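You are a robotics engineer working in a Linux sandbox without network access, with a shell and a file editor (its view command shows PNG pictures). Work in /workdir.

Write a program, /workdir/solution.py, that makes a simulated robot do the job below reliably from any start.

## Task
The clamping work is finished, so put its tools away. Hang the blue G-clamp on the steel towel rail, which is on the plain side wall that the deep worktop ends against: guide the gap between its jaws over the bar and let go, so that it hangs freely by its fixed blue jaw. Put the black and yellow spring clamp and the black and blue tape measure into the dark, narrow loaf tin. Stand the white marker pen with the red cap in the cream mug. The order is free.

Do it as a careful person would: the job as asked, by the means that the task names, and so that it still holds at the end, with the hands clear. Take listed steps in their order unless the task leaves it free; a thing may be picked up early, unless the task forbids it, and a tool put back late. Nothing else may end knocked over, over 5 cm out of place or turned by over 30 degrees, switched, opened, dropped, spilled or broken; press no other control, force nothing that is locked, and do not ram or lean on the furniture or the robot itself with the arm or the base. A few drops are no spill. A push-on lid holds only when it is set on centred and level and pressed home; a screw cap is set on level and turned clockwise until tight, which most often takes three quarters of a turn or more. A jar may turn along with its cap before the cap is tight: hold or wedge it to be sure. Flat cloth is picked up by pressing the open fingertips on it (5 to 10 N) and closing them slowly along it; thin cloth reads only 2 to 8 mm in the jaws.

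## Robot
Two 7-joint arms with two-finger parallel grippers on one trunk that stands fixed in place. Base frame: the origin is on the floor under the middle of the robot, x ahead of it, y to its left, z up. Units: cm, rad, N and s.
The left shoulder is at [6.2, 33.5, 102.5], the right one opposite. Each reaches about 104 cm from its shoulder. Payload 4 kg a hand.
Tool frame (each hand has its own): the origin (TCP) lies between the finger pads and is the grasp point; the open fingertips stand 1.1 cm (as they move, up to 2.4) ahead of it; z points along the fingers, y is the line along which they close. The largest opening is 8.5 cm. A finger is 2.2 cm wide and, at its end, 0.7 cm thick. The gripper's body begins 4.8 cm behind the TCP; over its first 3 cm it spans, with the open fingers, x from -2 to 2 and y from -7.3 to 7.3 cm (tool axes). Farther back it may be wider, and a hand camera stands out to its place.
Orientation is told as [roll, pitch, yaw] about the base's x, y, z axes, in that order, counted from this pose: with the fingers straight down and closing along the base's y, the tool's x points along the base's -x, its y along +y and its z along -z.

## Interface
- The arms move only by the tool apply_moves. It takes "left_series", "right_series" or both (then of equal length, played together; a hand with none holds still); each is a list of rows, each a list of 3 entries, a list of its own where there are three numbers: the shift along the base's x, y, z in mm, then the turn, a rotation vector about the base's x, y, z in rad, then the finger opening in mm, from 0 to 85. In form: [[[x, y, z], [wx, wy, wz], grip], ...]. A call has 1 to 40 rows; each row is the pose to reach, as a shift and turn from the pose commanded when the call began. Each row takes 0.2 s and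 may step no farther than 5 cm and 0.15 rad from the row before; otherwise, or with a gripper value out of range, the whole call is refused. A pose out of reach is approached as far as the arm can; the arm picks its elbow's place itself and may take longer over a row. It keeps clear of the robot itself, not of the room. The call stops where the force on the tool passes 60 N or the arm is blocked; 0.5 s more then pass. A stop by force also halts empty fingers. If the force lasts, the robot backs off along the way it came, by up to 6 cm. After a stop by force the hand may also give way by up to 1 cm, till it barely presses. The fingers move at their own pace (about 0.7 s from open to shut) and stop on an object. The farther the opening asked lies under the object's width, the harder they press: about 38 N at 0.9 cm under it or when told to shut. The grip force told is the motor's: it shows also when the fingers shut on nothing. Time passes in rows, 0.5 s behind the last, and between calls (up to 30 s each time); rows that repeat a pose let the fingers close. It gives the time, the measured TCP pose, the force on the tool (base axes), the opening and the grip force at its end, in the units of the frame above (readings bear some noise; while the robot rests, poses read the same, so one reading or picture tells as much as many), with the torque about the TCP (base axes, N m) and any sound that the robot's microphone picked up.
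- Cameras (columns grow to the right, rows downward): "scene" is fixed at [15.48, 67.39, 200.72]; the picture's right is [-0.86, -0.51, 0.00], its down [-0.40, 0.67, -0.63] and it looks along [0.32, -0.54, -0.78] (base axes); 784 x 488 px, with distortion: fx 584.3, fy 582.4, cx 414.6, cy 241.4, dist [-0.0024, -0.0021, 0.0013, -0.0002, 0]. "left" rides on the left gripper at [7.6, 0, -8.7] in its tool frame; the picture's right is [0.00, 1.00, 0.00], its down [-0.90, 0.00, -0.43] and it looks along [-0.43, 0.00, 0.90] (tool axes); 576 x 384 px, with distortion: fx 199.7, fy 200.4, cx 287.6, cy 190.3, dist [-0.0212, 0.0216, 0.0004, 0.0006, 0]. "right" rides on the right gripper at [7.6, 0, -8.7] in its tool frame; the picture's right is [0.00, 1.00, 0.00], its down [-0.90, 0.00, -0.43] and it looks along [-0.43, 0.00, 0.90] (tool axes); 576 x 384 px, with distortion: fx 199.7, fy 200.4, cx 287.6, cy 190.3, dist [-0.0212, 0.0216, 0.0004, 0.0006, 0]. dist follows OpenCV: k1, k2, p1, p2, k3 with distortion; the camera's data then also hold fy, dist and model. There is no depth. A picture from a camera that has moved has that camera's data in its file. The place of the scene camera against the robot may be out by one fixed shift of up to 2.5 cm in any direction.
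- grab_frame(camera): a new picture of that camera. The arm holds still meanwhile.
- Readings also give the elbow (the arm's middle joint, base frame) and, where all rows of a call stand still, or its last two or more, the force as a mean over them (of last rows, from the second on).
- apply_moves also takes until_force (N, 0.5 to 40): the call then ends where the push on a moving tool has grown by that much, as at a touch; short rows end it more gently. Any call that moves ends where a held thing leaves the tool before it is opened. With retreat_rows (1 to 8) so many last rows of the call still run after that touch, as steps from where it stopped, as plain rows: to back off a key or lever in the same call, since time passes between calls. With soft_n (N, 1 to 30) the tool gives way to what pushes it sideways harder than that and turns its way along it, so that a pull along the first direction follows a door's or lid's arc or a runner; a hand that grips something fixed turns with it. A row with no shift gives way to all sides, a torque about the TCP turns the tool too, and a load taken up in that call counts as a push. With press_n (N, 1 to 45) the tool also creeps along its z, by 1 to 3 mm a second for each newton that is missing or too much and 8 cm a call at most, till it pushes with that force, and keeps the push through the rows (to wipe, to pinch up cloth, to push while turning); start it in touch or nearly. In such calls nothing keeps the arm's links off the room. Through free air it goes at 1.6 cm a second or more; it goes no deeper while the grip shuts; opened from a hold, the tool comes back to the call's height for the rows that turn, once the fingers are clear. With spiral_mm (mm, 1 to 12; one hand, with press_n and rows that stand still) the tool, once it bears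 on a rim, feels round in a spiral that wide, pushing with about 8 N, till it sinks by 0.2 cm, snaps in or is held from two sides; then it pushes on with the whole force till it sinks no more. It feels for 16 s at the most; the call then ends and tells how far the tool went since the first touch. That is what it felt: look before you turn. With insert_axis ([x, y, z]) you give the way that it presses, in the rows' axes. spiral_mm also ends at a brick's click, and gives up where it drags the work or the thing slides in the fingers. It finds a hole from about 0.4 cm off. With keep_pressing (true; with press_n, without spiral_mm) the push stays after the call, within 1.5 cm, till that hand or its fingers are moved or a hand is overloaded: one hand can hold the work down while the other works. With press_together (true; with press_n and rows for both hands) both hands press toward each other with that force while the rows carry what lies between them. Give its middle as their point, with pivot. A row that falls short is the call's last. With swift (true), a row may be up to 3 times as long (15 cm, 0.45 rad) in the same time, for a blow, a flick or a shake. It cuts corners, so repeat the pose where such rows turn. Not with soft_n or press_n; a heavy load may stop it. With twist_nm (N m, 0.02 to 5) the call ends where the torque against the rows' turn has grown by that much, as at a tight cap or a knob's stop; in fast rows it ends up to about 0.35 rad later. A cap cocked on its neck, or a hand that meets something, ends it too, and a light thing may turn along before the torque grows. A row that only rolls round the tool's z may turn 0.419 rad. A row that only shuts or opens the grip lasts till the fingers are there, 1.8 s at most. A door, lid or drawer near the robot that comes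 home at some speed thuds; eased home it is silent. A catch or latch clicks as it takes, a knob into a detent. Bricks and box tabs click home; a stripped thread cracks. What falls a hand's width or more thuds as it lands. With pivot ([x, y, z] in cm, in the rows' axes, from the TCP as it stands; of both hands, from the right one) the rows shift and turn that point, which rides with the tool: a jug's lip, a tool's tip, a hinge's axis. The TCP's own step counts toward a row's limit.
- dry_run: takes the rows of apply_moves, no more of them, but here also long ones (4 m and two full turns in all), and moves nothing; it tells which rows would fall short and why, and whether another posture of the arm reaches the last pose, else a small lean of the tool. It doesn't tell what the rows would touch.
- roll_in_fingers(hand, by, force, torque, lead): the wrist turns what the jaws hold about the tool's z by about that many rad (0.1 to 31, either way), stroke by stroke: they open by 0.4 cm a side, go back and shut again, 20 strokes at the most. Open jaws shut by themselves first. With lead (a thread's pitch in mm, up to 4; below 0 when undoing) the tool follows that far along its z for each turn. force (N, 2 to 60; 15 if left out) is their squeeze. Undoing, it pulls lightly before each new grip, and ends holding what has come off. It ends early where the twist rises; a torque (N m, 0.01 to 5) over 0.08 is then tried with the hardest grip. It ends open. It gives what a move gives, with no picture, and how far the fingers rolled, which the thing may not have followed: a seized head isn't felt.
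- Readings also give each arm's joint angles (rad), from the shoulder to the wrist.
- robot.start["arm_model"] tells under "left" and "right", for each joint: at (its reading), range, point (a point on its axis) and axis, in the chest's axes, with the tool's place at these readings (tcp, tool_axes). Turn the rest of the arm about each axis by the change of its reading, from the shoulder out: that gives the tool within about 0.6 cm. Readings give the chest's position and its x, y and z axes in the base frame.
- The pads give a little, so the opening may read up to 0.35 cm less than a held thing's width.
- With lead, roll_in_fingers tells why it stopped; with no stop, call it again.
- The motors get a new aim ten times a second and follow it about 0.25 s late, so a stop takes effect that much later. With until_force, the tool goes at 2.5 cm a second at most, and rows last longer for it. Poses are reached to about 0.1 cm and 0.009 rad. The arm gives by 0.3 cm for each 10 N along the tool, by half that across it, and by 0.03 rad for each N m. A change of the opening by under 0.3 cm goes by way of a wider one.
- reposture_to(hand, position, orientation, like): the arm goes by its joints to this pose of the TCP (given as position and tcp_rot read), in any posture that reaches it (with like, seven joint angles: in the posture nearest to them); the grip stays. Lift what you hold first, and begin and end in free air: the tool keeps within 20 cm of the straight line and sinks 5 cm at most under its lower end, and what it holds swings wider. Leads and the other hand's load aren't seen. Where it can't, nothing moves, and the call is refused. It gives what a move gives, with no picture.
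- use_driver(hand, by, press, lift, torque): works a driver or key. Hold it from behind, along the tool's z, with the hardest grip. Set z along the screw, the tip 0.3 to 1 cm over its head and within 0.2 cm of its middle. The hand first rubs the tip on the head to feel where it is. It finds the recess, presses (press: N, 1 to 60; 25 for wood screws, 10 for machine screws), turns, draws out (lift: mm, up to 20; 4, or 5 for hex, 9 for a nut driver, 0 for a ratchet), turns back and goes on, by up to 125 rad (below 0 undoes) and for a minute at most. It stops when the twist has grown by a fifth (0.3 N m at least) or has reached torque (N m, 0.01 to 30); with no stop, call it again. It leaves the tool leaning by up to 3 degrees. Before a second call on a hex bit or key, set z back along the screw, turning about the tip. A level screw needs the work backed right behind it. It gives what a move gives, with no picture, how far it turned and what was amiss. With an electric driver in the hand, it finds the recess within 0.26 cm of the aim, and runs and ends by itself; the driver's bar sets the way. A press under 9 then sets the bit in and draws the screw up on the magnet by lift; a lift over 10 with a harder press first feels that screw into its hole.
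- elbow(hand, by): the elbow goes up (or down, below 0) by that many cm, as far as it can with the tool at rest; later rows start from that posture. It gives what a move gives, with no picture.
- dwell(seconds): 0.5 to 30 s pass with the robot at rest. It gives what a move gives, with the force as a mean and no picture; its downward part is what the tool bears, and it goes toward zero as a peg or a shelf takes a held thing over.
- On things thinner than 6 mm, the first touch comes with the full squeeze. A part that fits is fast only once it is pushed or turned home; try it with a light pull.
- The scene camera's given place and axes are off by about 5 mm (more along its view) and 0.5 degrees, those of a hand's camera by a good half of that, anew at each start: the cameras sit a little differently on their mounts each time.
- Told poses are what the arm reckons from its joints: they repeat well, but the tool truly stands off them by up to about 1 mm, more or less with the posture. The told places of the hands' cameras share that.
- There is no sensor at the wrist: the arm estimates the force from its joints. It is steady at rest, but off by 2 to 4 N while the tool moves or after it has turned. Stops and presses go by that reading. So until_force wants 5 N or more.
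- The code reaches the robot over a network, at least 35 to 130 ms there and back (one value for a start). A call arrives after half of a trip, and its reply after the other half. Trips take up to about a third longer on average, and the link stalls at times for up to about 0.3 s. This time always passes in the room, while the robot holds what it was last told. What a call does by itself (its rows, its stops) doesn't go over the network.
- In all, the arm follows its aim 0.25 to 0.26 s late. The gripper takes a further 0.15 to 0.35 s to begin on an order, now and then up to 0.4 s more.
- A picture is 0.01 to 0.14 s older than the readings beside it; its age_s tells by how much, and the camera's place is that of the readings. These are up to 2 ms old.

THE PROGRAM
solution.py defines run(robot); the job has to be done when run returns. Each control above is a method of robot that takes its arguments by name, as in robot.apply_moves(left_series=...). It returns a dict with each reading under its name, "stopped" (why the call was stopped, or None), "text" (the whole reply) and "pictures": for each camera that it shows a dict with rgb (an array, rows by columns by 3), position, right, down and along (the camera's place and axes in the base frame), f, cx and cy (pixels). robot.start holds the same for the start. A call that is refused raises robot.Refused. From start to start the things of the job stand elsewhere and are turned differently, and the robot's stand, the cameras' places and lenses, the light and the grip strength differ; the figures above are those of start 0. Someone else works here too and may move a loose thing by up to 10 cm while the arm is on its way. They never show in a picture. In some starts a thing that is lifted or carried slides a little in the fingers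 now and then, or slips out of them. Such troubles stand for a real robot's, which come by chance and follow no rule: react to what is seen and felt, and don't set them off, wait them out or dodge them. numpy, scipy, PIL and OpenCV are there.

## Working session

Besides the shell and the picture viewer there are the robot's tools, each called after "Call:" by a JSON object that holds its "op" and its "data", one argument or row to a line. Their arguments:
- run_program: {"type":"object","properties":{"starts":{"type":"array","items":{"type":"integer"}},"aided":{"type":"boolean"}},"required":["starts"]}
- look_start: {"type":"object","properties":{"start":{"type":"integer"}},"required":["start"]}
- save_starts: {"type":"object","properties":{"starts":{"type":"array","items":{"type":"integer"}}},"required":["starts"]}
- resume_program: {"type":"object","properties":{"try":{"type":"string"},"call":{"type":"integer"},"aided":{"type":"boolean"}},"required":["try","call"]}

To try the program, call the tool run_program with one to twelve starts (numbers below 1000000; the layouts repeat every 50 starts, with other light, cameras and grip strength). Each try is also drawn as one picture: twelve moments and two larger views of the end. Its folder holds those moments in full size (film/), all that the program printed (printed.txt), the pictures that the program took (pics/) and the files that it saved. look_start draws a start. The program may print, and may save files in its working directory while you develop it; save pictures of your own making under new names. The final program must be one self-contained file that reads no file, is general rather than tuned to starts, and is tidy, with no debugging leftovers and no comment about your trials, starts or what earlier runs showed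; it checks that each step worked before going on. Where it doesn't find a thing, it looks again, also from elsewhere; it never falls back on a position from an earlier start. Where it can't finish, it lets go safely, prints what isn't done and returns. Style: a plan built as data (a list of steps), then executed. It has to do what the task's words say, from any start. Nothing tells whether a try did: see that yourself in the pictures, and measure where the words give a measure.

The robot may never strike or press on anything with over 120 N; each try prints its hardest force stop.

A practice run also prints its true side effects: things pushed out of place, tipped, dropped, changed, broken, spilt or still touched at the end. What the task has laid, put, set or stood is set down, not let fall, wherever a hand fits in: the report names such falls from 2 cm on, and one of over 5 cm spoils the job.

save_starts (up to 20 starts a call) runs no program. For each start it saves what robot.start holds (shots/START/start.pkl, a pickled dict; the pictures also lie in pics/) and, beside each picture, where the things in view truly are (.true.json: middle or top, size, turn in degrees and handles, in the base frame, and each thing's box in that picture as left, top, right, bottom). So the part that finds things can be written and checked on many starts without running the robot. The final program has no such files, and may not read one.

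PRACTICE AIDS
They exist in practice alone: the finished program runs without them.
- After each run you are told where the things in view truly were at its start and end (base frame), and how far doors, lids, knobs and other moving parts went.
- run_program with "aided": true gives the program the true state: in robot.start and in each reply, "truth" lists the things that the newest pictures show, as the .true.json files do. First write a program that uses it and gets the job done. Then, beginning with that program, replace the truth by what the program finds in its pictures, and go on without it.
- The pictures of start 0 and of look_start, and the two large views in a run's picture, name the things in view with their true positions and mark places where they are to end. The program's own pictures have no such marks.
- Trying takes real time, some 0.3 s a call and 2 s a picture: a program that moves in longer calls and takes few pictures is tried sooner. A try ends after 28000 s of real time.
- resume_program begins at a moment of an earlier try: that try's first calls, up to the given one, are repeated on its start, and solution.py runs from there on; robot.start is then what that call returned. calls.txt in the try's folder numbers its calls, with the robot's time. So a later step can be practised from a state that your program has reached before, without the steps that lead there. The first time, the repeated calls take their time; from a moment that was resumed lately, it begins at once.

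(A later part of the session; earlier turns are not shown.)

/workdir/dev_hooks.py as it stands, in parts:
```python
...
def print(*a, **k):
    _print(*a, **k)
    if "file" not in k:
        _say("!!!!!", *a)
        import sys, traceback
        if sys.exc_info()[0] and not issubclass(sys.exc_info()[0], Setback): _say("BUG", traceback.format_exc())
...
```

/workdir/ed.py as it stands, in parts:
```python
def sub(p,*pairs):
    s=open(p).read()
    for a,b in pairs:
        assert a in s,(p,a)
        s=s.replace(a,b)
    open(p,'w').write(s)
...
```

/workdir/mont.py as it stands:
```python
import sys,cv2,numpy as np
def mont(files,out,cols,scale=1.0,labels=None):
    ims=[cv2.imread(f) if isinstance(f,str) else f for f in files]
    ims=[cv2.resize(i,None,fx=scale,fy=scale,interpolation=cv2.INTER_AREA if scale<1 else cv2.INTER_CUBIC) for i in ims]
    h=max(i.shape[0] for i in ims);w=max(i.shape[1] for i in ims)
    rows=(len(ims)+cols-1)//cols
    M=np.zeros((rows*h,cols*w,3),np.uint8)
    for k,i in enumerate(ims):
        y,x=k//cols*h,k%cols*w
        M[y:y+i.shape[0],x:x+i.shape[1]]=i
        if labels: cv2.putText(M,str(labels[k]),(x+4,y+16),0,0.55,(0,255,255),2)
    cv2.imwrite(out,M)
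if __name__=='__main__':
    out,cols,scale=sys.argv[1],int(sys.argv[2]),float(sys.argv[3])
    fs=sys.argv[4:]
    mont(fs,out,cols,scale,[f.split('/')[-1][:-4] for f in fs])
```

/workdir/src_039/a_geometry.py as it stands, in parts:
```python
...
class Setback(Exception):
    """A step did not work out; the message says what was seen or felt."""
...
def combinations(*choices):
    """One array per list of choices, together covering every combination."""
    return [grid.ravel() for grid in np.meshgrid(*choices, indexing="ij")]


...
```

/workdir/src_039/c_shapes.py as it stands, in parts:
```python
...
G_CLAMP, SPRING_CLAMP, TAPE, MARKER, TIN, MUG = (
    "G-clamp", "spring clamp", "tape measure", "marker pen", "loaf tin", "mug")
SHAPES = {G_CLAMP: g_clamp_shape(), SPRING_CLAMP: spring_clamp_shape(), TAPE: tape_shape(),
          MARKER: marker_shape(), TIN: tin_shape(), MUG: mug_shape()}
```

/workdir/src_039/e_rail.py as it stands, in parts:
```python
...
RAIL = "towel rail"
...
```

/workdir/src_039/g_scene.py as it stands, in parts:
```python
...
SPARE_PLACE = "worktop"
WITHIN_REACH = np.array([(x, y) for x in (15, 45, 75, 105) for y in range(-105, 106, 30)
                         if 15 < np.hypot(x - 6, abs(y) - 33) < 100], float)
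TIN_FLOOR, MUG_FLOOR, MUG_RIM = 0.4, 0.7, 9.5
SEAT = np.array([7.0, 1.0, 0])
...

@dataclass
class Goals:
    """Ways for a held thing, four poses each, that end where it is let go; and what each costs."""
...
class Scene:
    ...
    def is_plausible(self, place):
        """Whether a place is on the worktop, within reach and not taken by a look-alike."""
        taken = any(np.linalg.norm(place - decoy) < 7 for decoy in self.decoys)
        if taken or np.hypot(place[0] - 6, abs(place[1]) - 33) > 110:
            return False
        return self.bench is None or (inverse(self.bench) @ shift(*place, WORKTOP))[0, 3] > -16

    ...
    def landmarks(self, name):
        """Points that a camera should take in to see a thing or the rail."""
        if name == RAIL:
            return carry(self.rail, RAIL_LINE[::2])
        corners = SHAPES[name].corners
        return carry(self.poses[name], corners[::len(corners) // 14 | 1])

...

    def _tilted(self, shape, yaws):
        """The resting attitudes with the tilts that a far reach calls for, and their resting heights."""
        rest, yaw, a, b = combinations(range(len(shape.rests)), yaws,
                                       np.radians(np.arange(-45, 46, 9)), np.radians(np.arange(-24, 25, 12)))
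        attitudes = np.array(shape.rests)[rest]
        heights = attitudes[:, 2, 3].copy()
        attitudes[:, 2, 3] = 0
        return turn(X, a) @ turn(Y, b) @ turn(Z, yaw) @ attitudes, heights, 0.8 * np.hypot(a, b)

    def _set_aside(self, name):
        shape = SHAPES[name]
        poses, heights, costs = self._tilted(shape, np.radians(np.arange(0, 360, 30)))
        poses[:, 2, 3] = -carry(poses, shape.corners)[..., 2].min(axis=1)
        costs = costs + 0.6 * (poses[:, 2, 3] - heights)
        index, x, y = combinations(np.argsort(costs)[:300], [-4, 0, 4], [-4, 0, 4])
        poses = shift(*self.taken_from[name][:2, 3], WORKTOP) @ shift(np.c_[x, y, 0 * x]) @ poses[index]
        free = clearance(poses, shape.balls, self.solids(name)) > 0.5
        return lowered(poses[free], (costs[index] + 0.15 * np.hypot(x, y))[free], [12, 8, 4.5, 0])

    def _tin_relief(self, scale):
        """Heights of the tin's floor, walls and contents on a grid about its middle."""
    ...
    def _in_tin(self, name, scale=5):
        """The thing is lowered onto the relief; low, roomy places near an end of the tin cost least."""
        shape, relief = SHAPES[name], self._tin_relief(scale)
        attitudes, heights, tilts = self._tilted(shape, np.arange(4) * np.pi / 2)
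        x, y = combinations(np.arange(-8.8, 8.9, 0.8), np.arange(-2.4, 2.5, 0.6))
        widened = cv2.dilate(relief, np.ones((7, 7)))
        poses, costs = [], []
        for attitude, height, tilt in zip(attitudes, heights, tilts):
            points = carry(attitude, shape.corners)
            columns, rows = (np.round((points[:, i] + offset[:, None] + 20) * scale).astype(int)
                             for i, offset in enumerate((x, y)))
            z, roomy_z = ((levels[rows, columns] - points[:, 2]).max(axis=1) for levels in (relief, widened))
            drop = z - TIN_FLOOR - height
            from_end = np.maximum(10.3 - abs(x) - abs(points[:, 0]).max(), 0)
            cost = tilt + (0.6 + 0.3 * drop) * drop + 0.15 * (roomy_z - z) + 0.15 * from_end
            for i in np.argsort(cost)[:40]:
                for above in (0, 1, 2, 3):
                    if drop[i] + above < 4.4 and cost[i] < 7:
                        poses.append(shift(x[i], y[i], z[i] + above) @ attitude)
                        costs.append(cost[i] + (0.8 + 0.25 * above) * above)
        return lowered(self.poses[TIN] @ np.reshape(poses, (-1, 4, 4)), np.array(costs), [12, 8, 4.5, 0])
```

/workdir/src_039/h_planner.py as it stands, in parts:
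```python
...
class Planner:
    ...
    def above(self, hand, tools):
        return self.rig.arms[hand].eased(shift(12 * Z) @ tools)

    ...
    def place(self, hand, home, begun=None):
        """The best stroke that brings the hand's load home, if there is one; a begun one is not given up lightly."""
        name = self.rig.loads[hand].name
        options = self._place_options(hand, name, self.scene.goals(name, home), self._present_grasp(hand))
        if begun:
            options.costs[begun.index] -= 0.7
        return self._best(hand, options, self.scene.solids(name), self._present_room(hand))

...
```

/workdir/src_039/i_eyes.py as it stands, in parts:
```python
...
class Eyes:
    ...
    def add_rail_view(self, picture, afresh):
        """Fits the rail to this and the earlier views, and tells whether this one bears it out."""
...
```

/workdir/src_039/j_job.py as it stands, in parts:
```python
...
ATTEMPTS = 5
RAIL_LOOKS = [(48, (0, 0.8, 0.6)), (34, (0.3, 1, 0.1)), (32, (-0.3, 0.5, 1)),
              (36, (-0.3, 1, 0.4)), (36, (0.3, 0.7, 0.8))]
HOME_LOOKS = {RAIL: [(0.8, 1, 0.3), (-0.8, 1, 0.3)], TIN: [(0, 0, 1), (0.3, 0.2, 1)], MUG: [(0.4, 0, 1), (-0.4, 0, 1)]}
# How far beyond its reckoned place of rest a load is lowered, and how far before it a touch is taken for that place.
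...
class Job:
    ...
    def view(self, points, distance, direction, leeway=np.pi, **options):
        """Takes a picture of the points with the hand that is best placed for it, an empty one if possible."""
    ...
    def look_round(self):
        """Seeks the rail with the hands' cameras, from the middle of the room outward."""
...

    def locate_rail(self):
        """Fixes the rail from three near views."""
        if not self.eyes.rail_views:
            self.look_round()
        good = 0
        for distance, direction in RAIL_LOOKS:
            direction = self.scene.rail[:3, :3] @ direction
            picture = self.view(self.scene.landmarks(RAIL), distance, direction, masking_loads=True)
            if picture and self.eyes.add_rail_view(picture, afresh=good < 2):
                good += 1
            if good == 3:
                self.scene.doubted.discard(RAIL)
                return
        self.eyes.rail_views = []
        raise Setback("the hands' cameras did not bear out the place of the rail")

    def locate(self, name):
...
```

```bash
cd /workdir && cat ed.py build.sh; python - <<'EOF'
from ed import sub
sub('src/g_scene.py',
('''WITHIN_REACH = np.array([(x, y) for x in (15, 45, 75, 105) for y in range(-105, 106, 30)
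                         if 15 < np.hypot(x - 6, abs(y) - 33) < 100], float)
''','''FAR_REACH = 81.0
'''),
('''@dataclass
class Goals:''','''def reach_to(place):
    """How far a place is from the nearer shoulder, seen from above."""
    return np.hypot(place[0] - 6, abs(place[1]) - 33)


WITHIN_REACH = np.array([(x, y) for x in (15, 45, 75, 105) for y in range(-105, 106, 30)
                         if 15 < reach_to((x, y)) < 100], float)


@dataclass
class Goals:'''),
('''if taken or np.hypot(place[0] - 6, abs(place[1]) - 33) > 110:''','''if taken or reach_to(place) > 110:'''),
('''    def _tilted(self, shape, yaws):
        """The resting attitudes with the tilts that a far reach calls for, and their resting heights."""
        rest, yaw, a, b = combinations(range(len(shape.rests)), yaws,
                                       np.radians(np.arange(-45, 46, 9)), np.radians(np.arange(-24, 25, 12)))
''','''    def _tilted(self, shape, yaws, steepest=45):
        """The resting attitudes with the tilts that a far reach calls for, and their resting heights."""
        degrees = yaws, range(-steepest, steepest + 1, 9), range(-24, 25, 12)
        rest, yaw, a, b = combinations(range(len(shape.rests)), *map(np.radians, degrees))
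'''),
('''self._tilted(shape, np.radians(np.arange(0, 360, 30)))''','''self._tilted(shape, range(0, 360, 30))'''),
('''        """The thing is lowered onto the relief; low, roomy places near an end of the tin cost least."""
        shape, relief = SHAPES[name], self._tin_relief(scale)
        attitudes, heights, tilts = self._tilted(shape, np.arange(4) * np.pi / 2)
''','''        """The thing is lowered onto the relief; low, roomy places near an end of the tin cost least.

        A far tin is reached only with the hand leaning, so a flat thing may then go in askew and on edge.
        """
        shape, relief = SHAPES[name], self._tin_relief(scale)
        if len(shape.rests) == 1 and reach_to(self.poses[TIN][:2, 3]) > FAR_REACH:
            attitudes, heights, tilts = self._tilted(shape, np.r_[-30:31:15, 150:211:15], steepest=72)
        else:
            attitudes, heights, tilts = self._tilted(shape, range(0, 360, 90))
'''))
sub('src/j_job.py',
('''RAIL_LOOKS = [(48, (0, 0.8, 0.6)), (34, (0.3, 1, 0.1)), (32, (-0.3, 0.5, 1)),
              (36, (-0.3, 1, 0.4)), (36, (0.3, 0.7, 0.8))]
''','''# From how far the rail is looked at in turn, and from which sides until one view bears out its place.
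RAIL_LOOKS = [(48, [(0, 0.8, 0.6), (0.4, 1, 0.3), (-0.4, 1, 0.5)]),
              (34, [(0.3, 1, 0.1), (-0.3, 1, 0.4), (0.3, 0.7, 0.8)]),
              (32, [(-0.3, 0.5, 1), (0.3, 0.7, 0.8), (-0.3, 0.8, 0.7)])]
'''),
('''    def locate_rail(self):
        """Fixes the rail from three near views."""
        if not self.eyes.rail_views:
            self.look_round()
        good = 0
        for distance, direction in RAIL_LOOKS:
            direction = self.scene.rail[:3, :3] @ direction
            picture = self.view(self.scene.landmarks(RAIL), distance, direction, masking_loads=True)
            if picture and self.eyes.add_rail_view(picture, afresh=good < 2):
                good += 1
            if good == 3:
                self.scene.doubted.discard(RAIL)
                return
        self.eyes.rail_views = []
        raise Setback("the hands' cameras did not bear out the place of the rail")
''','''    def see_rail(self, distance, direction, afresh):
        """Whether a hand's view bears out the place of the rail, which it also refines."""
        direction = self.scene.rail[:3, :3] @ direction
        picture = self.view(self.scene.landmarks(RAIL), distance, direction, masking_loads=True)
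        return picture is not None and self.eyes.add_rail_view(picture, afresh)

    def locate_rail(self):
        """Fixes the rail from three views; a hand goes nearer only on a view that bore out where it is."""
        if not self.eyes.rail_views:
            self.look_round()
        for good, (distance, directions) in enumerate(RAIL_LOOKS):
            if not any(self.see_rail(distance, direction, afresh=good < 2) for direction in directions):
                self.eyes.rail_views = []
                raise Setback("the hands' cameras did not bear out the place of the rail")
        self.scene.doubted.discard(RAIL)
'''))
EOF
(for j in 0 3; do ONLY=sp,ta JIT=$j python tp1.py 44 0 2; done > /tmp/a.txt & for sd in 1 2 3 4 5; do ONLY=sp,ta JIT=4 SEED=$sd python tp1.py 44; done > /tmp/b.txt; wait); cat /tmp/a.txt /tmp/b.txt
```

```text
def sub(p,*pairs):
    s=open(p).read()
    for a,b in pairs:
        assert a in s,(p,a)
        s=s.replace(a,b)
    open(p,'w').write(s)
def cut(p,a,b,new):
    s=open(p).read(); i=s.index(a); j=s.index(b,i) if b else len(s); open(p,'w').write(s[:i]+new+s[j:])
#!/bin/bash
cd /workdir; cat src/*.py > solution.py
[ "$1" = dev ] && cat dev_hooks.py >> solution.py
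[ -n "$2" ] && cat "$2" >> solution.py
python -c "import ast;ast.parse(open('solution.py').read())" && wc -l solution.py
44 | sp:L(-2.1,-3 y) l17 r11 c8.7 b0.65 put l48 c7.4 z5.1 x-2.4 yaw179 v1 22s | ta:L(0.0,0 y) l12 r11 c6.1 b1.30 put l50 c4.0 z5.2 x7.2 yaw-90 v1 17s | 
0 | sp:L(-2.1,-3 y) l12 r0 c6.2 b1.20 put l39 c5.7 z4.0 x-2.4 yaw-177 v2 20s | ta:L(-0.3,-0 y) l24 r0 c3.8 b1.61 put l40 c2.0 z4.4 x7.2 yaw-90 v1 6s | 
2 | sp:L(-2.1,-3 y) l13 r5 c7.5 b0.97 put l48 c6.6 z5.1 x-2.4 yaw179 v2 24s | ta:L(0.4,0 y) l36 r0 c3.5 b1.57 put l42 c2.0 z3.9 x7.2 yaw90 v1 10s | 
44 | sp:L(-2.1,3 y) l24 r0 c7.8 b1.10 put l52 c7.2 z5.3 x-1.6 yaw3 v1 21s | ta:L(-0.4,-0 y) l36 r0 c4.2 b1.57 put l46 c3.0 z4.5 x7.2 yaw-90 v1 10s | 
0 | sp:L(-2.1,-3 y) l24 r0 c5.9 b1.10 put l44 c5.4 z4.1 x-2.4 yaw179 v1 24s | ta:L(-0.4,-0 y) l36 r0 c3.5 b1.57 put l42 c1.9 z3.9 x7.2 yaw-90 v1 7s | 
2 | sp:L(-2.1,3 y) l24 r0 c6.2 b1.10 put l41 c5.7 z4.4 x-1.6 yaw8 v1 27s | ta:L(0.0,-1 x) l36 r0 c8.1 b1.32 put l45 c5.3 z6.9 x4.8 yaw180 v1 20s | 
44 | sp:L(-2.1,-3 y) l24 r0 c8.9 b1.10 put l52 c8.2 z5.7 x-2.4 yaw165 v1 23s | ta:L(-0.6,-0 y) l48 r0 c4.2 b1.58 put l49 c3.7 z4.8 x7.2 yaw-90 v2 10s | 
44 | sp:L(-2.2,3 y) l27 r23 c10.7 b0.01 put l46 c6.7 z4.5 x-1.6 yaw-18 v2 24s | ta:L(0.5,0 y) l48 r0 c4.1 b1.45 put l49 c2.3 z3.8 x7.2 yaw90 v1 8s | 
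44 | sp:L(-2.2,3 y) l27 r23 c10.8 b0.01 put l46 c6.7 z4.5 x-1.6 yaw-18 v1 23s | ta:L(-0.5,-0 y) l48 r0 c3.8 b1.45 put l49 c2.2 z3.8 x7.2 yaw-90 v1 4s | 
44 | sp:L(-2.1,-3 y) l24 r0 c8.9 b1.10 put l52 c8.0 z5.7 x-2.4 yaw165 v1 18s | ta:L(0.5,0 y) l48 r0 c4.7 b1.45 put l49 c3.0 z4.9 x7.2 yaw90 v1 8s | 
44 | sp:L(-2.1,-3 y) l13 r5 c8.2 b0.97 put l48 c7.5 z5.1 x-2.4 yaw179 v1 22s | ta:L(-0.5,-0 y) l48 r0 c3.8 b1.45 put l49 c2.4 z3.8 x7.2 yaw-90 v1 8s | 
```

```bash
cd /workdir && python lint.py | grep -v "unused local"; ./build.sh dev
```

```text
[]
2681 solution.py
```

Call:
{"op": "run_program", "data": {
  "starts": [44,40,94,144,350,352]
}}

```text
start 44: the program ran to its end; ended at 531 s after 199 calls; force stops 0; side effects: none; picture: runs/041_start44/film.png
truly, at the start (base frame, cm): spring clamp middle [82.7, 4.8, 91.2], turned -90.0 degrees; loaf tin middle [94.0, 15.0, 93.5], turned -90.0 degrees; tape measure middle [79.1, 21.7, 93.3], turned 77.0 degrees; marker pen middle [81.5, 44.4, 90.9], turned -144.0 degrees; mug top [81.5, 55.5, 90.7], turned 78.0 degrees; g clamp middle [89.7, -20.5, 91.3], turned -165.0 degrees; towel rail top [40.0, -62.5, 110.7], turned -90.0 degrees
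truly, at the end (base frame, cm): spring clamp middle [94.0, 18.7, 95.7], turned -71.0 degrees; loaf tin middle [94.4, 15.9, 93.5], turned -91.0 degrees; tape measure middle [94.6, 8.4, 95.0], turned -15.0 degrees; marker pen middle [81.9, 55.6, 97.4], turned -42.0 degrees; mug top [81.5, 55.5, 90.7], turned 78.0 degrees; g clamp middle [50.7, -62.8, 103.2], turned -131.0 degrees; towel rail top [40.0, -62.5, 110.7], turned -90.0 degrees
truly, parts that move: top tool drawer slides from 0 (shut) to 420 (open) mm: 0 at the start, 0 to 0 on the way, 0 at the end; spare battery release button turns from 0 (shut) to 14 (open) degrees: -0 at the start, -0 to -0 on the way, -0 at the end; second tool drawer slides from 0 (shut) to 420 (open) mm: 0 at the start, 0 to 0 on the way, 0 at the end; meter dial turns from 0 (shut) to 165 (open) degrees: 0 at the start, 0 to 0 on the way, 0 at the end; spray bottle trigger turns from 0 (shut) to 20 (open) degrees: -0 at the start, -0 to -0 on the way, -0 at the end
put the spring clamp into the loaf tin: the left hand met something 2.2 cm before its aim
All the tools are put away.
sim time 531 pictures 47

start 40: the program ran to its end; ended at 556 s after 217 calls; force stops 0; side effects: none; picture: runs/041_start40/film.png
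truly, at the start (base frame, cm): spring clamp middle [55.8, 32.5, 91.2], turned -122.0 degrees; loaf tin middle [48.8, 55.9, 93.5], turned -45.0 degrees; tape measure middle [34.7, 51.8, 93.3], turned 40.0 degrees; marker pen middle [25.9, 58.8, 90.9], turned 50.0 degrees; g clamp middle [70.8, 24.4, 91.3], turned -26.0 degrees; towel rail top [65.4, -37.1, 110.7], turned -45.0 degrees; flat bit middle [63.6, 56.2, 90.3], turned -5.0 degrees; 13 amp fuse middle [45.1, 71.7, 90.3], turned 35.0 degrees
truly, at the end (base frame, cm): spring clamp middle [52.6, 56.4, 91.6], turned -43.0 degrees; loaf tin middle [48.9, 56.1, 93.5], turned -46.0 degrees; tape measure middle [42.6, 62.3, 93.7], turned -135.0 degrees; marker pen middle [12.5, 81.1, 97.4], turned 154.0 degrees; g clamp middle [73.3, -30.0, 103.2], turned -43.0 degrees; towel rail top [65.4, -37.1, 110.7], turned -45.0 degrees
truly, parts that move: spare battery release button turns from 0 (shut) to 14 (open) degrees: -0 at the start, -0 to -0 on the way, -0 at the end; top tool drawer slides from 0 (shut) to 420 (open) mm: 0 at the start, 0 to 0 on the way, 0 at the end; second tool drawer slides from 0 (shut) to 420 (open) mm: 0 at the start, 0 to 0 on the way, 0 at the end; meter dial turns from 0 (shut) to 165 (open) degrees: 0 at the start, 0 to 0 on the way, 0 at the end; spray bottle trigger turns from 0 (shut) to 20 (open) degrees: -0 at the start, -0 to -0 on the way, -0 at the end
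put the spring clamp into the loaf tin: the spring clamp is no longer where it was
All the tools are put away.
sim time 556 pictures 48

start 94: the program ran to its end; ended at 453 s after 195 calls; force stops 0; side effects: none; picture: runs/041_start94/film.png
truly, at the start (base frame, cm): spring clamp middle [82.7, 4.8, 91.2], turned -90.0 degrees; loaf tin middle [94.0, 15.0, 93.5], turned -90.0 degrees; tape measure middle [79.1, 21.7, 93.3], turned 77.0 degrees; marker pen middle [81.5, 44.4, 90.9], turned -144.0 degrees; mug top [81.5, 55.5, 90.7], turned 78.0 degrees; g clamp middle [89.7, -20.5, 91.3], turned -165.0 degrees; towel rail top [40.0, -62.5, 110.7], turned -90.0 degrees
truly, at the end (base frame, cm): spring clamp middle [93.1, 16.1, 91.5], turned 80.0 degrees; loaf tin middle [93.8, 15.4, 93.5], turned -91.0 degrees; tape measure middle [92.1, 22.4, 95.1], turned 6.0 degrees; marker pen middle [81.7, 55.5, 97.4], turned -42.0 degrees; mug top [81.5, 55.5, 90.7], turned 78.0 degrees; g clamp middle [53.7, -63.0, 103.2], turned -179.0 degrees; towel rail top [40.0, -62.5, 110.7], turned -90.0 degrees
truly, parts that move: top tool drawer slides from 0 (shut) to 420 (open) mm: 0 at the start, 0 to 0 on the way, 0 at the end; spare battery release button turns from 0 (shut) to 14 (open) degrees: -0 at the start, -0 to -0 on the way, -0 at the end; meter dial turns from 0 (shut) to 165 (open) degrees: 0 at the start, 0 to 0 on the way, 0 at the end; spray bottle trigger turns from 0 (shut) to 20 (open) degrees: -0 at the start, -0 to -0 on the way, -0 at the end
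All the tools are put away.
sim time 453 pictures 50

start 144: the program ran to its end; ended at 474 s after 199 calls; force stops 0; side effects: none; picture: runs/041_start144/film.png
truly, at the start (base frame, cm): spring clamp middle [82.7, 4.9, 91.2], turned -90.0 degrees; loaf tin middle [94.0, 15.0, 93.5], turned -90.0 degrees; tape measure middle [79.1, 21.7, 93.3], turned 77.0 degrees; marker pen middle [81.5, 44.4, 90.9], turned -144.0 degrees; mug top [81.5, 55.5, 90.7], turned 78.0 degrees; g clamp middle [89.7, -20.5, 91.3], turned -165.0 degrees; towel rail top [40.0, -62.5, 110.7], turned -90.0 degrees
truly, at the end (base frame, cm): spring clamp middle [93.7, 11.7, 91.7], turned 69.0 degrees; loaf tin middle [94.2, 15.1, 93.5], turned -96.0 degrees; tape measure middle [95.3, 20.8, 93.7], turned -2.0 degrees; marker pen middle [81.5, 55.6, 97.4], turned -41.0 degrees; mug top [81.5, 55.5, 90.7], turned 78.0 degrees; g clamp middle [54.5, -62.9, 103.2], turned -127.0 degrees; towel rail top [40.0, -62.5, 110.7], turned -90.0 degrees
truly, parts that move: spare battery release button turns from 0 (shut) to 14 (open) degrees: -0 at the start, -0 to -0 on the way, -0 at the end; meter dial turns from 0 (shut) to 165 (open) degrees: 0 at the start, 0 to 0 on the way, 0 at the end; top tool drawer slides from 0 (shut) to 420 (open) mm: 0 at the start, 0 to 0 on the way, 0 at the end; spray bottle trigger turns from 0 (shut) to 20 (open) degrees: -0 at the start, -0 to -0 on the way, -0 at the end
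All the tools are put away.
sim time 474 pictures 46

start 350: the program ran to its end; ended at 430 s after 176 calls; force stops 0; side effects: none; picture: runs/041_start350/film.png
truly, at the start (base frame, cm): spring clamp middle [77.7, 9.9, 91.2], turned -90.0 degrees; loaf tin middle [89.0, 20.0, 93.5], turned -90.0 degrees; tape measure middle [74.1, 25.3, 93.3], turned 121.0 degrees; marker pen middle [75.3, 48.5, 90.9], turned -52.0 degrees; mug top [88.0, 42.0, 90.7], turned 90.0 degrees; g clamp middle [80.9, -6.9, 91.3], turned -168.0 degrees; towel rail top [35.0, -57.5, 110.7], turned -90.0 degrees
truly, at the end (base frame, cm): spring clamp middle [89.7, 22.6, 91.6], turned 103.0 degrees; loaf tin middle [89.1, 20.0, 93.5], turned -90.0 degrees; tape measure middle [89.8, 12.3, 93.7], turned 179.0 degrees; marker pen middle [88.4, 41.9, 97.4], turned -56.0 degrees; mug top [88.0, 42.0, 90.7], turned 90.0 degrees; g clamp middle [49.3, -58.0, 103.2], turned 69.0 degrees; towel rail top [35.0, -57.5, 110.7], turned -90.0 degrees
truly, parts that move: top tool drawer slides from 0 (shut) to 420 (open) mm: 0 at the start, 0 to 0 on the way, 0 at the end; meter dial turns from 0 (shut) to 165 (open) degrees: 0 at the start, 0 to 0 on the way, 0 at the end; spare battery release button turns from 0 (shut) to 14 (open) degrees: -0 at the start, -0 to -0 on the way, -0 at the end
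All the tools are put away.
sim time 430 pictures 42

start 352: the program ran to its end; ended at 549 s after 225 calls; force stops 0; side effects: none; picture: runs/041_start352/film.png
truly, at the start (base frame, cm): spring clamp middle [77.7, -0.2, 91.2], turned -90.0 degrees; loaf tin middle [89.0, 10.0, 93.5], turned -90.0 degrees; tape measure middle [76.0, 17.3, 93.3], turned 46.0 degrees; marker pen middle [76.3, 46.8, 90.9], turned -120.0 degrees; mug top [87.0, 50.4, 90.7], turned -7.0 degrees; g clamp middle [83.9, -27.1, 91.3], turned -123.0 degrees; towel rail top [35.0, -67.5, 110.7], turned -90.0 degrees
truly, at the end (base frame, cm): spring clamp middle [88.7, 12.0, 91.7], turned 84.0 degrees; loaf tin middle [88.4, 10.0, 93.5], turned -90.0 degrees; tape measure middle [89.3, 2.2, 94.1], turned 1.0 degrees; marker pen middle [86.4, 50.3, 97.4], turned -26.0 degrees; mug top [87.0, 50.4, 90.7], turned -7.0 degrees; g clamp middle [18.3, -68.0, 103.2], turned -148.0 degrees; towel rail top [35.0, -67.5, 110.7], turned -90.0 degrees
truly, parts that move: spare battery release button turns from 0 (shut) to 14 (open) degrees: -0 at the start, -0 to -0 on the way, -0 at the end; top tool drawer slides from 0 (shut) to 420 (open) mm: 0 at the start, 0 to 0 on the way, 0 at the end; second tool drawer slides from 0 (shut) to 420 (open) mm: 0 at the start, 0 to 0 on the way, 0 at the end; meter dial turns from 0 (shut) to 165 (open) degrees: 0 at the start, 0 to 0 on the way, 0 at the end; spray bottle trigger turns from 0 (shut) to 20 (open) degrees: -0 at the start, -0 to -0 on the way, -0 at the end
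All the tools are put away.
sim time 549 pictures 52
```

View /workdir/runs/041_start44/film.png

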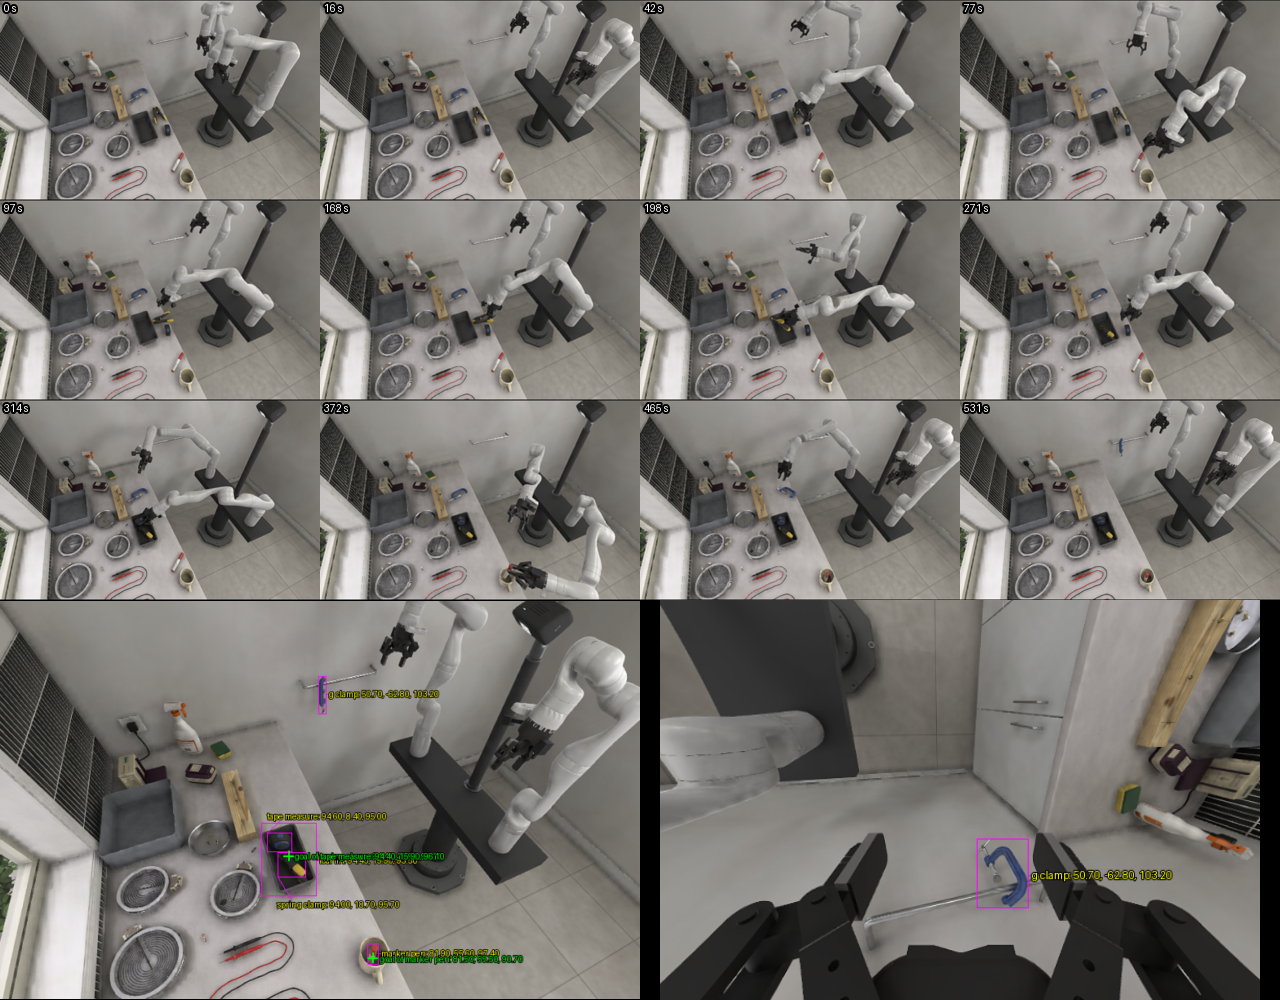

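```bash
cd /workdir && grep -n "=====\|!!!!!\|PLACE\|PICK\|at_home\|rail #" runs/041_start44/trace.txt | head -40; echo; grep -h "rail #" runs/041_start*/trace.txt
```

```text
1:   0.0   0 ===== survey the room
4:   0.0   8    rail #0s True (36.3 -66.9 106.8 y0) [0.75]
10:  16.3   8 ===== True
11:  16.3   8 ===== locate the towel rail
16:  19.6   9    rail #2r True (39.1 -62.8 109.6 y0) [0.75 0.77]
22:  25.0  10    rail #3r True (39.4 -62.4 110.0 y0) [0.75 0.76 0.8 ]
27:  28.8  11    rail #4r True (39.9 -62.5 110.0 y0) [0.77 0.78 0.69]
28:  28.8  11 ===== True
29:  28.8  11 ===== locate the things on the worktop
73:  53.5  17 ===== True
74:  53.5  17 ===== put the spring clamp into the loaf tin
76:  53.5  36 PICK spring clamp left c8.6 lean16 w1.5 at[-2.1 -2.7  0.2] z[ 0.2   0.05 -0.98] y[-0.22  0.97  0.  ] bite0.65
92:  94.6  37 !!!!! put the spring clamp into the loaf tin: the left hand met something 2.2 cm before its aim
96:  98.5  58 PICK spring clamp left c9.3 lean24 w1.5 at[-2.2 -2.7  0.2] z[ 0.4   0.09 -0.91] y[ 0.22 -0.97  0.  ] bite0.87
107: 132.0  82 PICK spring clamp left c8.7 lean24 w1.5 at[-2.2  2.7  0.2] z[ 0.4  -0.09 -0.91] y[-0.22 -0.97  0.  ] bite0.87
126: 178.1  85 PLACE loaf tin left c8.5 lean52 w1.6 (95.6 17.1 95.5 y-71)
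141: 201.5  90 PLACE loaf tin left c7.6 lean52 w1.6 (95.0 16.3 95.5 y-71)
161: 226.0  92    at_home #19l spring clamp False (94.3 17.0 94.9 y-69) (100.6 14.6 91.7 y-151) m0.32 v0.37 o-0.03
170: 231.2  94    at_home #20l spring clamp True (96.6 18.5 91.7 y-95) (99.3 22.4 91.7 y-55) m0.26 v0.64 o0.01
171: 231.2  94 ===== True
172: 231.2  94 ===== put the tape measure into the loaf tin
174: 231.2 115 PICK tape measure left c5.7 lean12 w3.5 at[ 0.   0.  -0.1] z[ 0.  0. -1.] y[-0.  1.  0.] bite1.30
195: 284.3 120 PLACE loaf tin left c4.2 lean45 w3.2 (94.4 9.2 95.2 y2)
207: 299.1 124 PLACE loaf tin left c3.7 lean46 w3.2 (94.4 9.2 95.2 y2)
230: 329.8 126    at_home #29l tape measure True (93.9 8.2 93.7 y-20) (94.6 7.4 92.1 y-29) m0.41 v0.62 o0.00
231: 329.8 126 ===== True
232: 329.8 126 ===== stand the marker pen in the mug
234: 329.8 126 PICK marker pen left c1.1 lean12 w1.8 at[4.6 0.  0.2] z[-0.21 -0.   -0.98] y[-0.  1.  0.] bite0.85
253: 355.4 128 PLACE mug left c1.0 lean81 w2.0 (81.7 56.0 97.4 y40)
266: 370.8 130 PLACE mug left c-0.4 lean79 w2.0 (81.7 56.0 97.4 y24)
286: 399.5 132    at_home #37l marker pen True (82.5 55.1 97.5 y113) (82.5 55.1 97.5 y113) m0.60 v0.78 o0.60
287: 399.5 132 ===== True
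288: 399.5 132 ===== hang the G-clamp on the towel rail
324: 448.1 148 PICK G-clamp right c9.5 lean44 w2.3 at[-3.6  0.4  0.4] z[ 0.   -0.59 -0.81] y[-1. -0.  0.] bite0.75
342: 482.5 151 PLACE towel rail right c6.2 lean82 w2.2 (50.5 -62.7 103.0 y-90)
354: 500.4 153 PLACE towel rail right c4.6 lean82 w2.2 (50.5 -62.7 103.0 y-90)
367: 525.0 154    at_home #46r G-clamp True (51.0 -62.8 103.0 y-127) (51.0 -62.8 103.0 y-127) m0.87 v0.99 o0.51
368: 525.0 154 ===== True
369: 525.0 154 ===== take the hands clear
372: 531.4 154 ===== True

   0.0   8    rail #0s True (43.5 -55.3 113.9 y1) [0.84]
  21.4   9    rail #2l True (40.6 -63.9 110.1 y1) [0.83 0.75]
  29.9  15    rail #3l True (40.2 -64.1 110.0 y2) [0.82 0.75 0.64]
  33.6  15    rail #4r True (39.6 -62.2 110.3 y0) [0.67 0.8  0.57]
   0.0   8    rail #0s True (33.2 -59.2 109.6 y1) [0.68]
  19.4   9    rail #2r True (34.6 -58.0 109.7 y0) [0.63 0.73]
  27.0  10    rail #3l True (35.1 -57.5 110.4 y0) [0.63 0.73 0.78]
  35.4  10    rail #4r True (35.3 -57.1 110.3 y0) [0.74 0.77 0.56]
   0.0   7    rail #0s True (36.0 -74.5 106.4 y2) [0.5]
  19.3   8    rail #2r True (34.9 -67.9 109.0 y0) [0.31 0.78]
  23.1   9    rail #3r True (34.9 -67.2 109.7 y0) [0.34 0.75 0.74]
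  31.4  10    rail #4r True (35.3 -67.4 109.6 y0) [0.77 0.7  0.62]
   0.0  10    rail #0s True (71.3 -51.8 106.2 y48) [0.55]
  33.7  11    rail #2r True (64.5 -33.5 113.4 y45) [0.46 0.49]
  37.6  13    rail #3r True (65.4 -37.9 110.0 y43) [0.24 0.64 0.73]
  66.7  35    rail #4r False (65.4 -37.9 110.0 y43) [0.64 0.73 0.43]
  72.8  36    rail #5l True (65.2 -37.4 109.8 y45) [0.63 0.72 0.61]
   0.0   8    rail #0s True (36.3 -66.9 106.8 y0) [0.75]
  19.6   9    rail #2r True (39.1 -62.8 109.6 y0) [0.75 0.77]
  25.0  10    rail #3r True (39.4 -62.4 110.0 y0) [0.75 0.76 0.8 ]
  28.8  11    rail #4r True (39.9 -62.5 110.0 y0) [0.77 0.78 0.69]
   0.0   8    rail #0s True (39.5 -66.7 108.8 y0) [0.76]
  19.5   9    rail #2r True (40.0 -63.1 109.8 y0) [0.61 0.71]
  23.1  10    rail #3r True (39.9 -63.2 109.8 y0) [0.61 0.7  0.68]
  27.2  10    rail #4r True (40.0 -62.5 109.8 y0) [0.71 0.75 0.49]
```

```bash
cd /workdir && cat > nth.py <<'EOF'
import sys,glob,os
run=sys.argv[1]; f=[p for p in sorted(glob.glob(run+'/pics/*.png')) if not os.path.basename(p).startswith('000')]
print(*[f[int(i)] for i in sys.argv[2:]])
EOF
python mont.py view/a.png 3 1.0 $(python nth.py runs/041_start44 15 16 17 18 19 20 27 28 29); sed -n 118,160p runs/041_start44/trace.txt; for s in 94 144 350 352; do grep -h "PLACE loaf\|at_home.*\(spring\|tape\)" runs/041_start$s/trace.txt; echo; done
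```

```text
 167.5  84    spot #13l spring clamp (79.7 10.4 91.2 y-1) m0.85 v1.00 o0.63 d0.22
 167.5  84    confirm #13l spring clamp True
 170.9  84    apply_ l (77.1 13.2 92.8 y-18) w3.57/0 F [-0.  1.  2.]  
 172.5  84    apply_ l (77.0 13.1 92.8 y-17) w1.63/20 F [-0. -0.  3.]  
 175.6  84    apply_ l (79.1 13.1 96.2 y-18) w1.63/19 F [-1.  2. -2.]  
 178.1  84    apply_ l (79.0 13.1 104.7 y-18) w1.63/19 F [-0.  1. -1.]  
 178.1  84 look #14l [ 82.  11. 116.]
 178.1  84    fit_load #14l d4.21 at[-1.8  2.6 -0.4] z[ 0.76 -0.17 -0.63] y[-0.22 -0.97  0.  ]
 178.1  85 PLACE loaf tin left c8.5 lean52 w1.6 (95.6 17.1 95.5 y-71)
 178.1  86 HANDOVER None
 182.1  87    repost l (81.5 8.5 112.9 y-27) w1.63/20 F [ 0.  1. -2.]  
 184.8  87    repost l (86.4 10.1 110.7 y-70) w1.63/20 F [ 0.  0. -0.]  
 187.6  87    repost l (91.1 13.3 110.1 y-103) w1.63/20 F [ 0. -0. -0.]  
 190.3  87    repost l (95.4 18.7 111.3 y-122) w1.63/19 F [ 2. -1.  1.]  
 190.3  87    viewpoint right right c5.0 lean87 w8.5
 194.3  87    repost r (46.1 -44.5 125.3 y65) w8.50/0 F [-1.  1.  0.]  
 198.3  87    repost r (65.6 -27.1 126.4 y49) w8.50/0 F [-1. -1.  1.]  
 201.5  87    repost r (60.4 13.7 105.2 y122) w8.50/0 F [ 1.  0. -0.]  
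 201.5  87 look #15l [ 85.  16. 115.]
 201.5  87 look #16r [51. 12. 98.]
 201.5  88    fit_load #15l #16r d0.45 at[-1.5  2.6 -0.6] z[ 0.78 -0.18 -0.6 ] y[-0.22 -0.97  0.  ]
 201.5  88    spot #16r loaf tin (95.3 14.9 90.0 y87) m0.60 v0.90 o0.45 d1.52
 201.5  88    confirm #15l #16r loaf tin True
 201.5  90 PLACE loaf tin left c7.6 lean52 w1.6 (95.0 16.3 95.5 y-71)
 204.8  90    apply_ l (95.0 17.9 111.1 y-124) w1.63/19 F [ 3. -1.  2.]  
 207.0  90    apply_ l (95.1 17.8 107.2 y-124) w1.63/19 F [-1.  1. -1.]  
 209.1  90    apply_ l (95.2 17.9 103.6 y-124) w1.63/20 F [-0. -0.  0.]  
 214.9  90    apply_ l (95.0 17.8 98.5 y-124) w1.63/19 F [ 0.  1. -1.]  
 214.9  90 look #17l [ 85.  15. 103.]
 214.9  90 look #18r [51. 12. 98.]
 214.9  90    spot #18r loaf tin (95.4 14.9 90.0 y85) m0.63 v0.55 o0.32 d2.08
 214.9  90    confirm #17l #18r loaf tin True
 216.8  90    apply_ l (95.1 17.7 98.9 y-124) w3.60/0 F [ 0. -0.  2.]  
 220.0  90    apply_ l (91.3 20.0 113.4 y-124) w3.64/0 F [-0.  1. -3.]  
 221.9  90    apply_ l (91.3 20.0 113.4 y-124) w8.50/0 F [-1.  1. -2.]  
 221.9  90    viewpoint left left c2.8 lean46 w8.5
 221.9  91    viewpoint right right c3.7 lean44 w8.5
 226.0  91    repost l (84.7 22.4 113.3 y-89) w8.50/0 F [-1.  0. -3.]  
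 226.0  91 look #19l [ 79.  18. 122.]
 226.0  91    spot #19l mug (95.2 51.0 90.0 y-28) m0.53 v0.00 o0.00 d24.71
 226.0  92    spot #19l tape measure (79.1 21.4 93.3 y79) m0.65 v1.00 o0.65 d0.62
 226.0  92    spot #19l loaf tin (93.9 15.4 90.0 y91) m0.72 v1.00 o0.37 d1.32
 226.0  92    spot #19l marker pen (81.8 44.4 90.9 y-144) m0.00 v0.00 o0.00 d0.00
 114.2  46 PLACE loaf tin left c6.9 lean48 w1.6 (94.8 17.5 95.1 y89)
 136.3  50 PLACE loaf tin left c6.1 lean47 w1.6 (94.2 17.5 95.1 y89)
 159.5  52    at_home #21l spring clamp True (95.4 15.4 91.7 y79) (99.6 16.3 91.7 y116) m0.29 v0.66 o-0.01
 206.1  73 PLACE loaf tin left c4.1 lean38 w3.2 (92.6 21.5 95.6 y0)
 222.0  77 PLACE loaf tin left c2.6 lean39 w3.2 (92.0 21.5 94.9 y0)
 245.7  78    at_home #29l tape measure True (93.0 22.8 93.7 y67) (93.0 22.8 93.7 y67) m0.70 v0.61 o0.16

 128.2  52 PLACE loaf tin left c7.6 lean53 w1.6 (96.0 17.6 95.3 y86)
 151.7  57 PLACE loaf tin left c7.8 lean52 w1.6 (95.4 13.6 95.7 y75)
 182.1  60    at_home #20l spring clamp True (95.3 11.2 91.7 y76) (101.6 14.8 91.7 y9) m0.46 v0.38 o0.00
 216.5  67 PLACE loaf tin left c2.0 lean40 w3.2 (92.9 21.6 94.1 y0)
 233.3  71 PLACE loaf tin left c2.1 lean47 w3.2 (94.2 20.8 94.5 y0)
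 258.6  72    at_home #28l tape measure True (95.9 20.8 93.7 y2) (99.7 21.5 93.7 y-162) m0.31 v0.62 o0.08

 111.2  44 PLACE loaf tin left c5.4 lean39 w1.6 (90.1 22.9 94.0 y92)
 135.6  49 PLACE loaf tin left c4.1 lean41 w1.6 (90.1 22.9 94.0 y92)
 158.8  52    at_home #15l spring clamp True (91.4 23.5 91.7 y109) (87.9 22.3 91.7 y-69) m0.27 v0.63 o0.02
 190.8  61 PLACE loaf tin left c2.2 lean40 w3.2 (89.2 12.7 94.3 y-179)
 206.8  64 PLACE loaf tin left c1.3 lean40 w3.2 (89.8 12.7 93.8 y-179)
 230.7  66    at_home #24l tape measure True (90.2 12.7 93.7 y179) (89.5 14.0 93.7 y-130) m0.55 v0.49 o0.10

 119.1  46 PLACE loaf tin left c5.7 lean42 w1.6 (90.1 12.0 94.4 y81)
 147.1  51 PLACE loaf tin left c4.1 lean43 w1.6 (90.1 12.0 94.4 y81)
 171.2  53    at_home #18l spring clamp True (90.6 11.6 91.7 y87) (94.0 13.3 91.7 y-85) m0.72 v0.25 o0.06
 208.2  64 PLACE loaf tin left c2.3 lean48 w3.2 (89.4 2.3 94.0 y0)
 222.3  67 PLACE loaf tin left c0.8 lean44 w3.2 (89.4 2.3 94.0 y0)
 247.3  69    at_home #26l tape measure True (89.5 3.2 93.7 y2) (93.1 1.9 93.7 y140) m0.26 v0.59 o0.05
```

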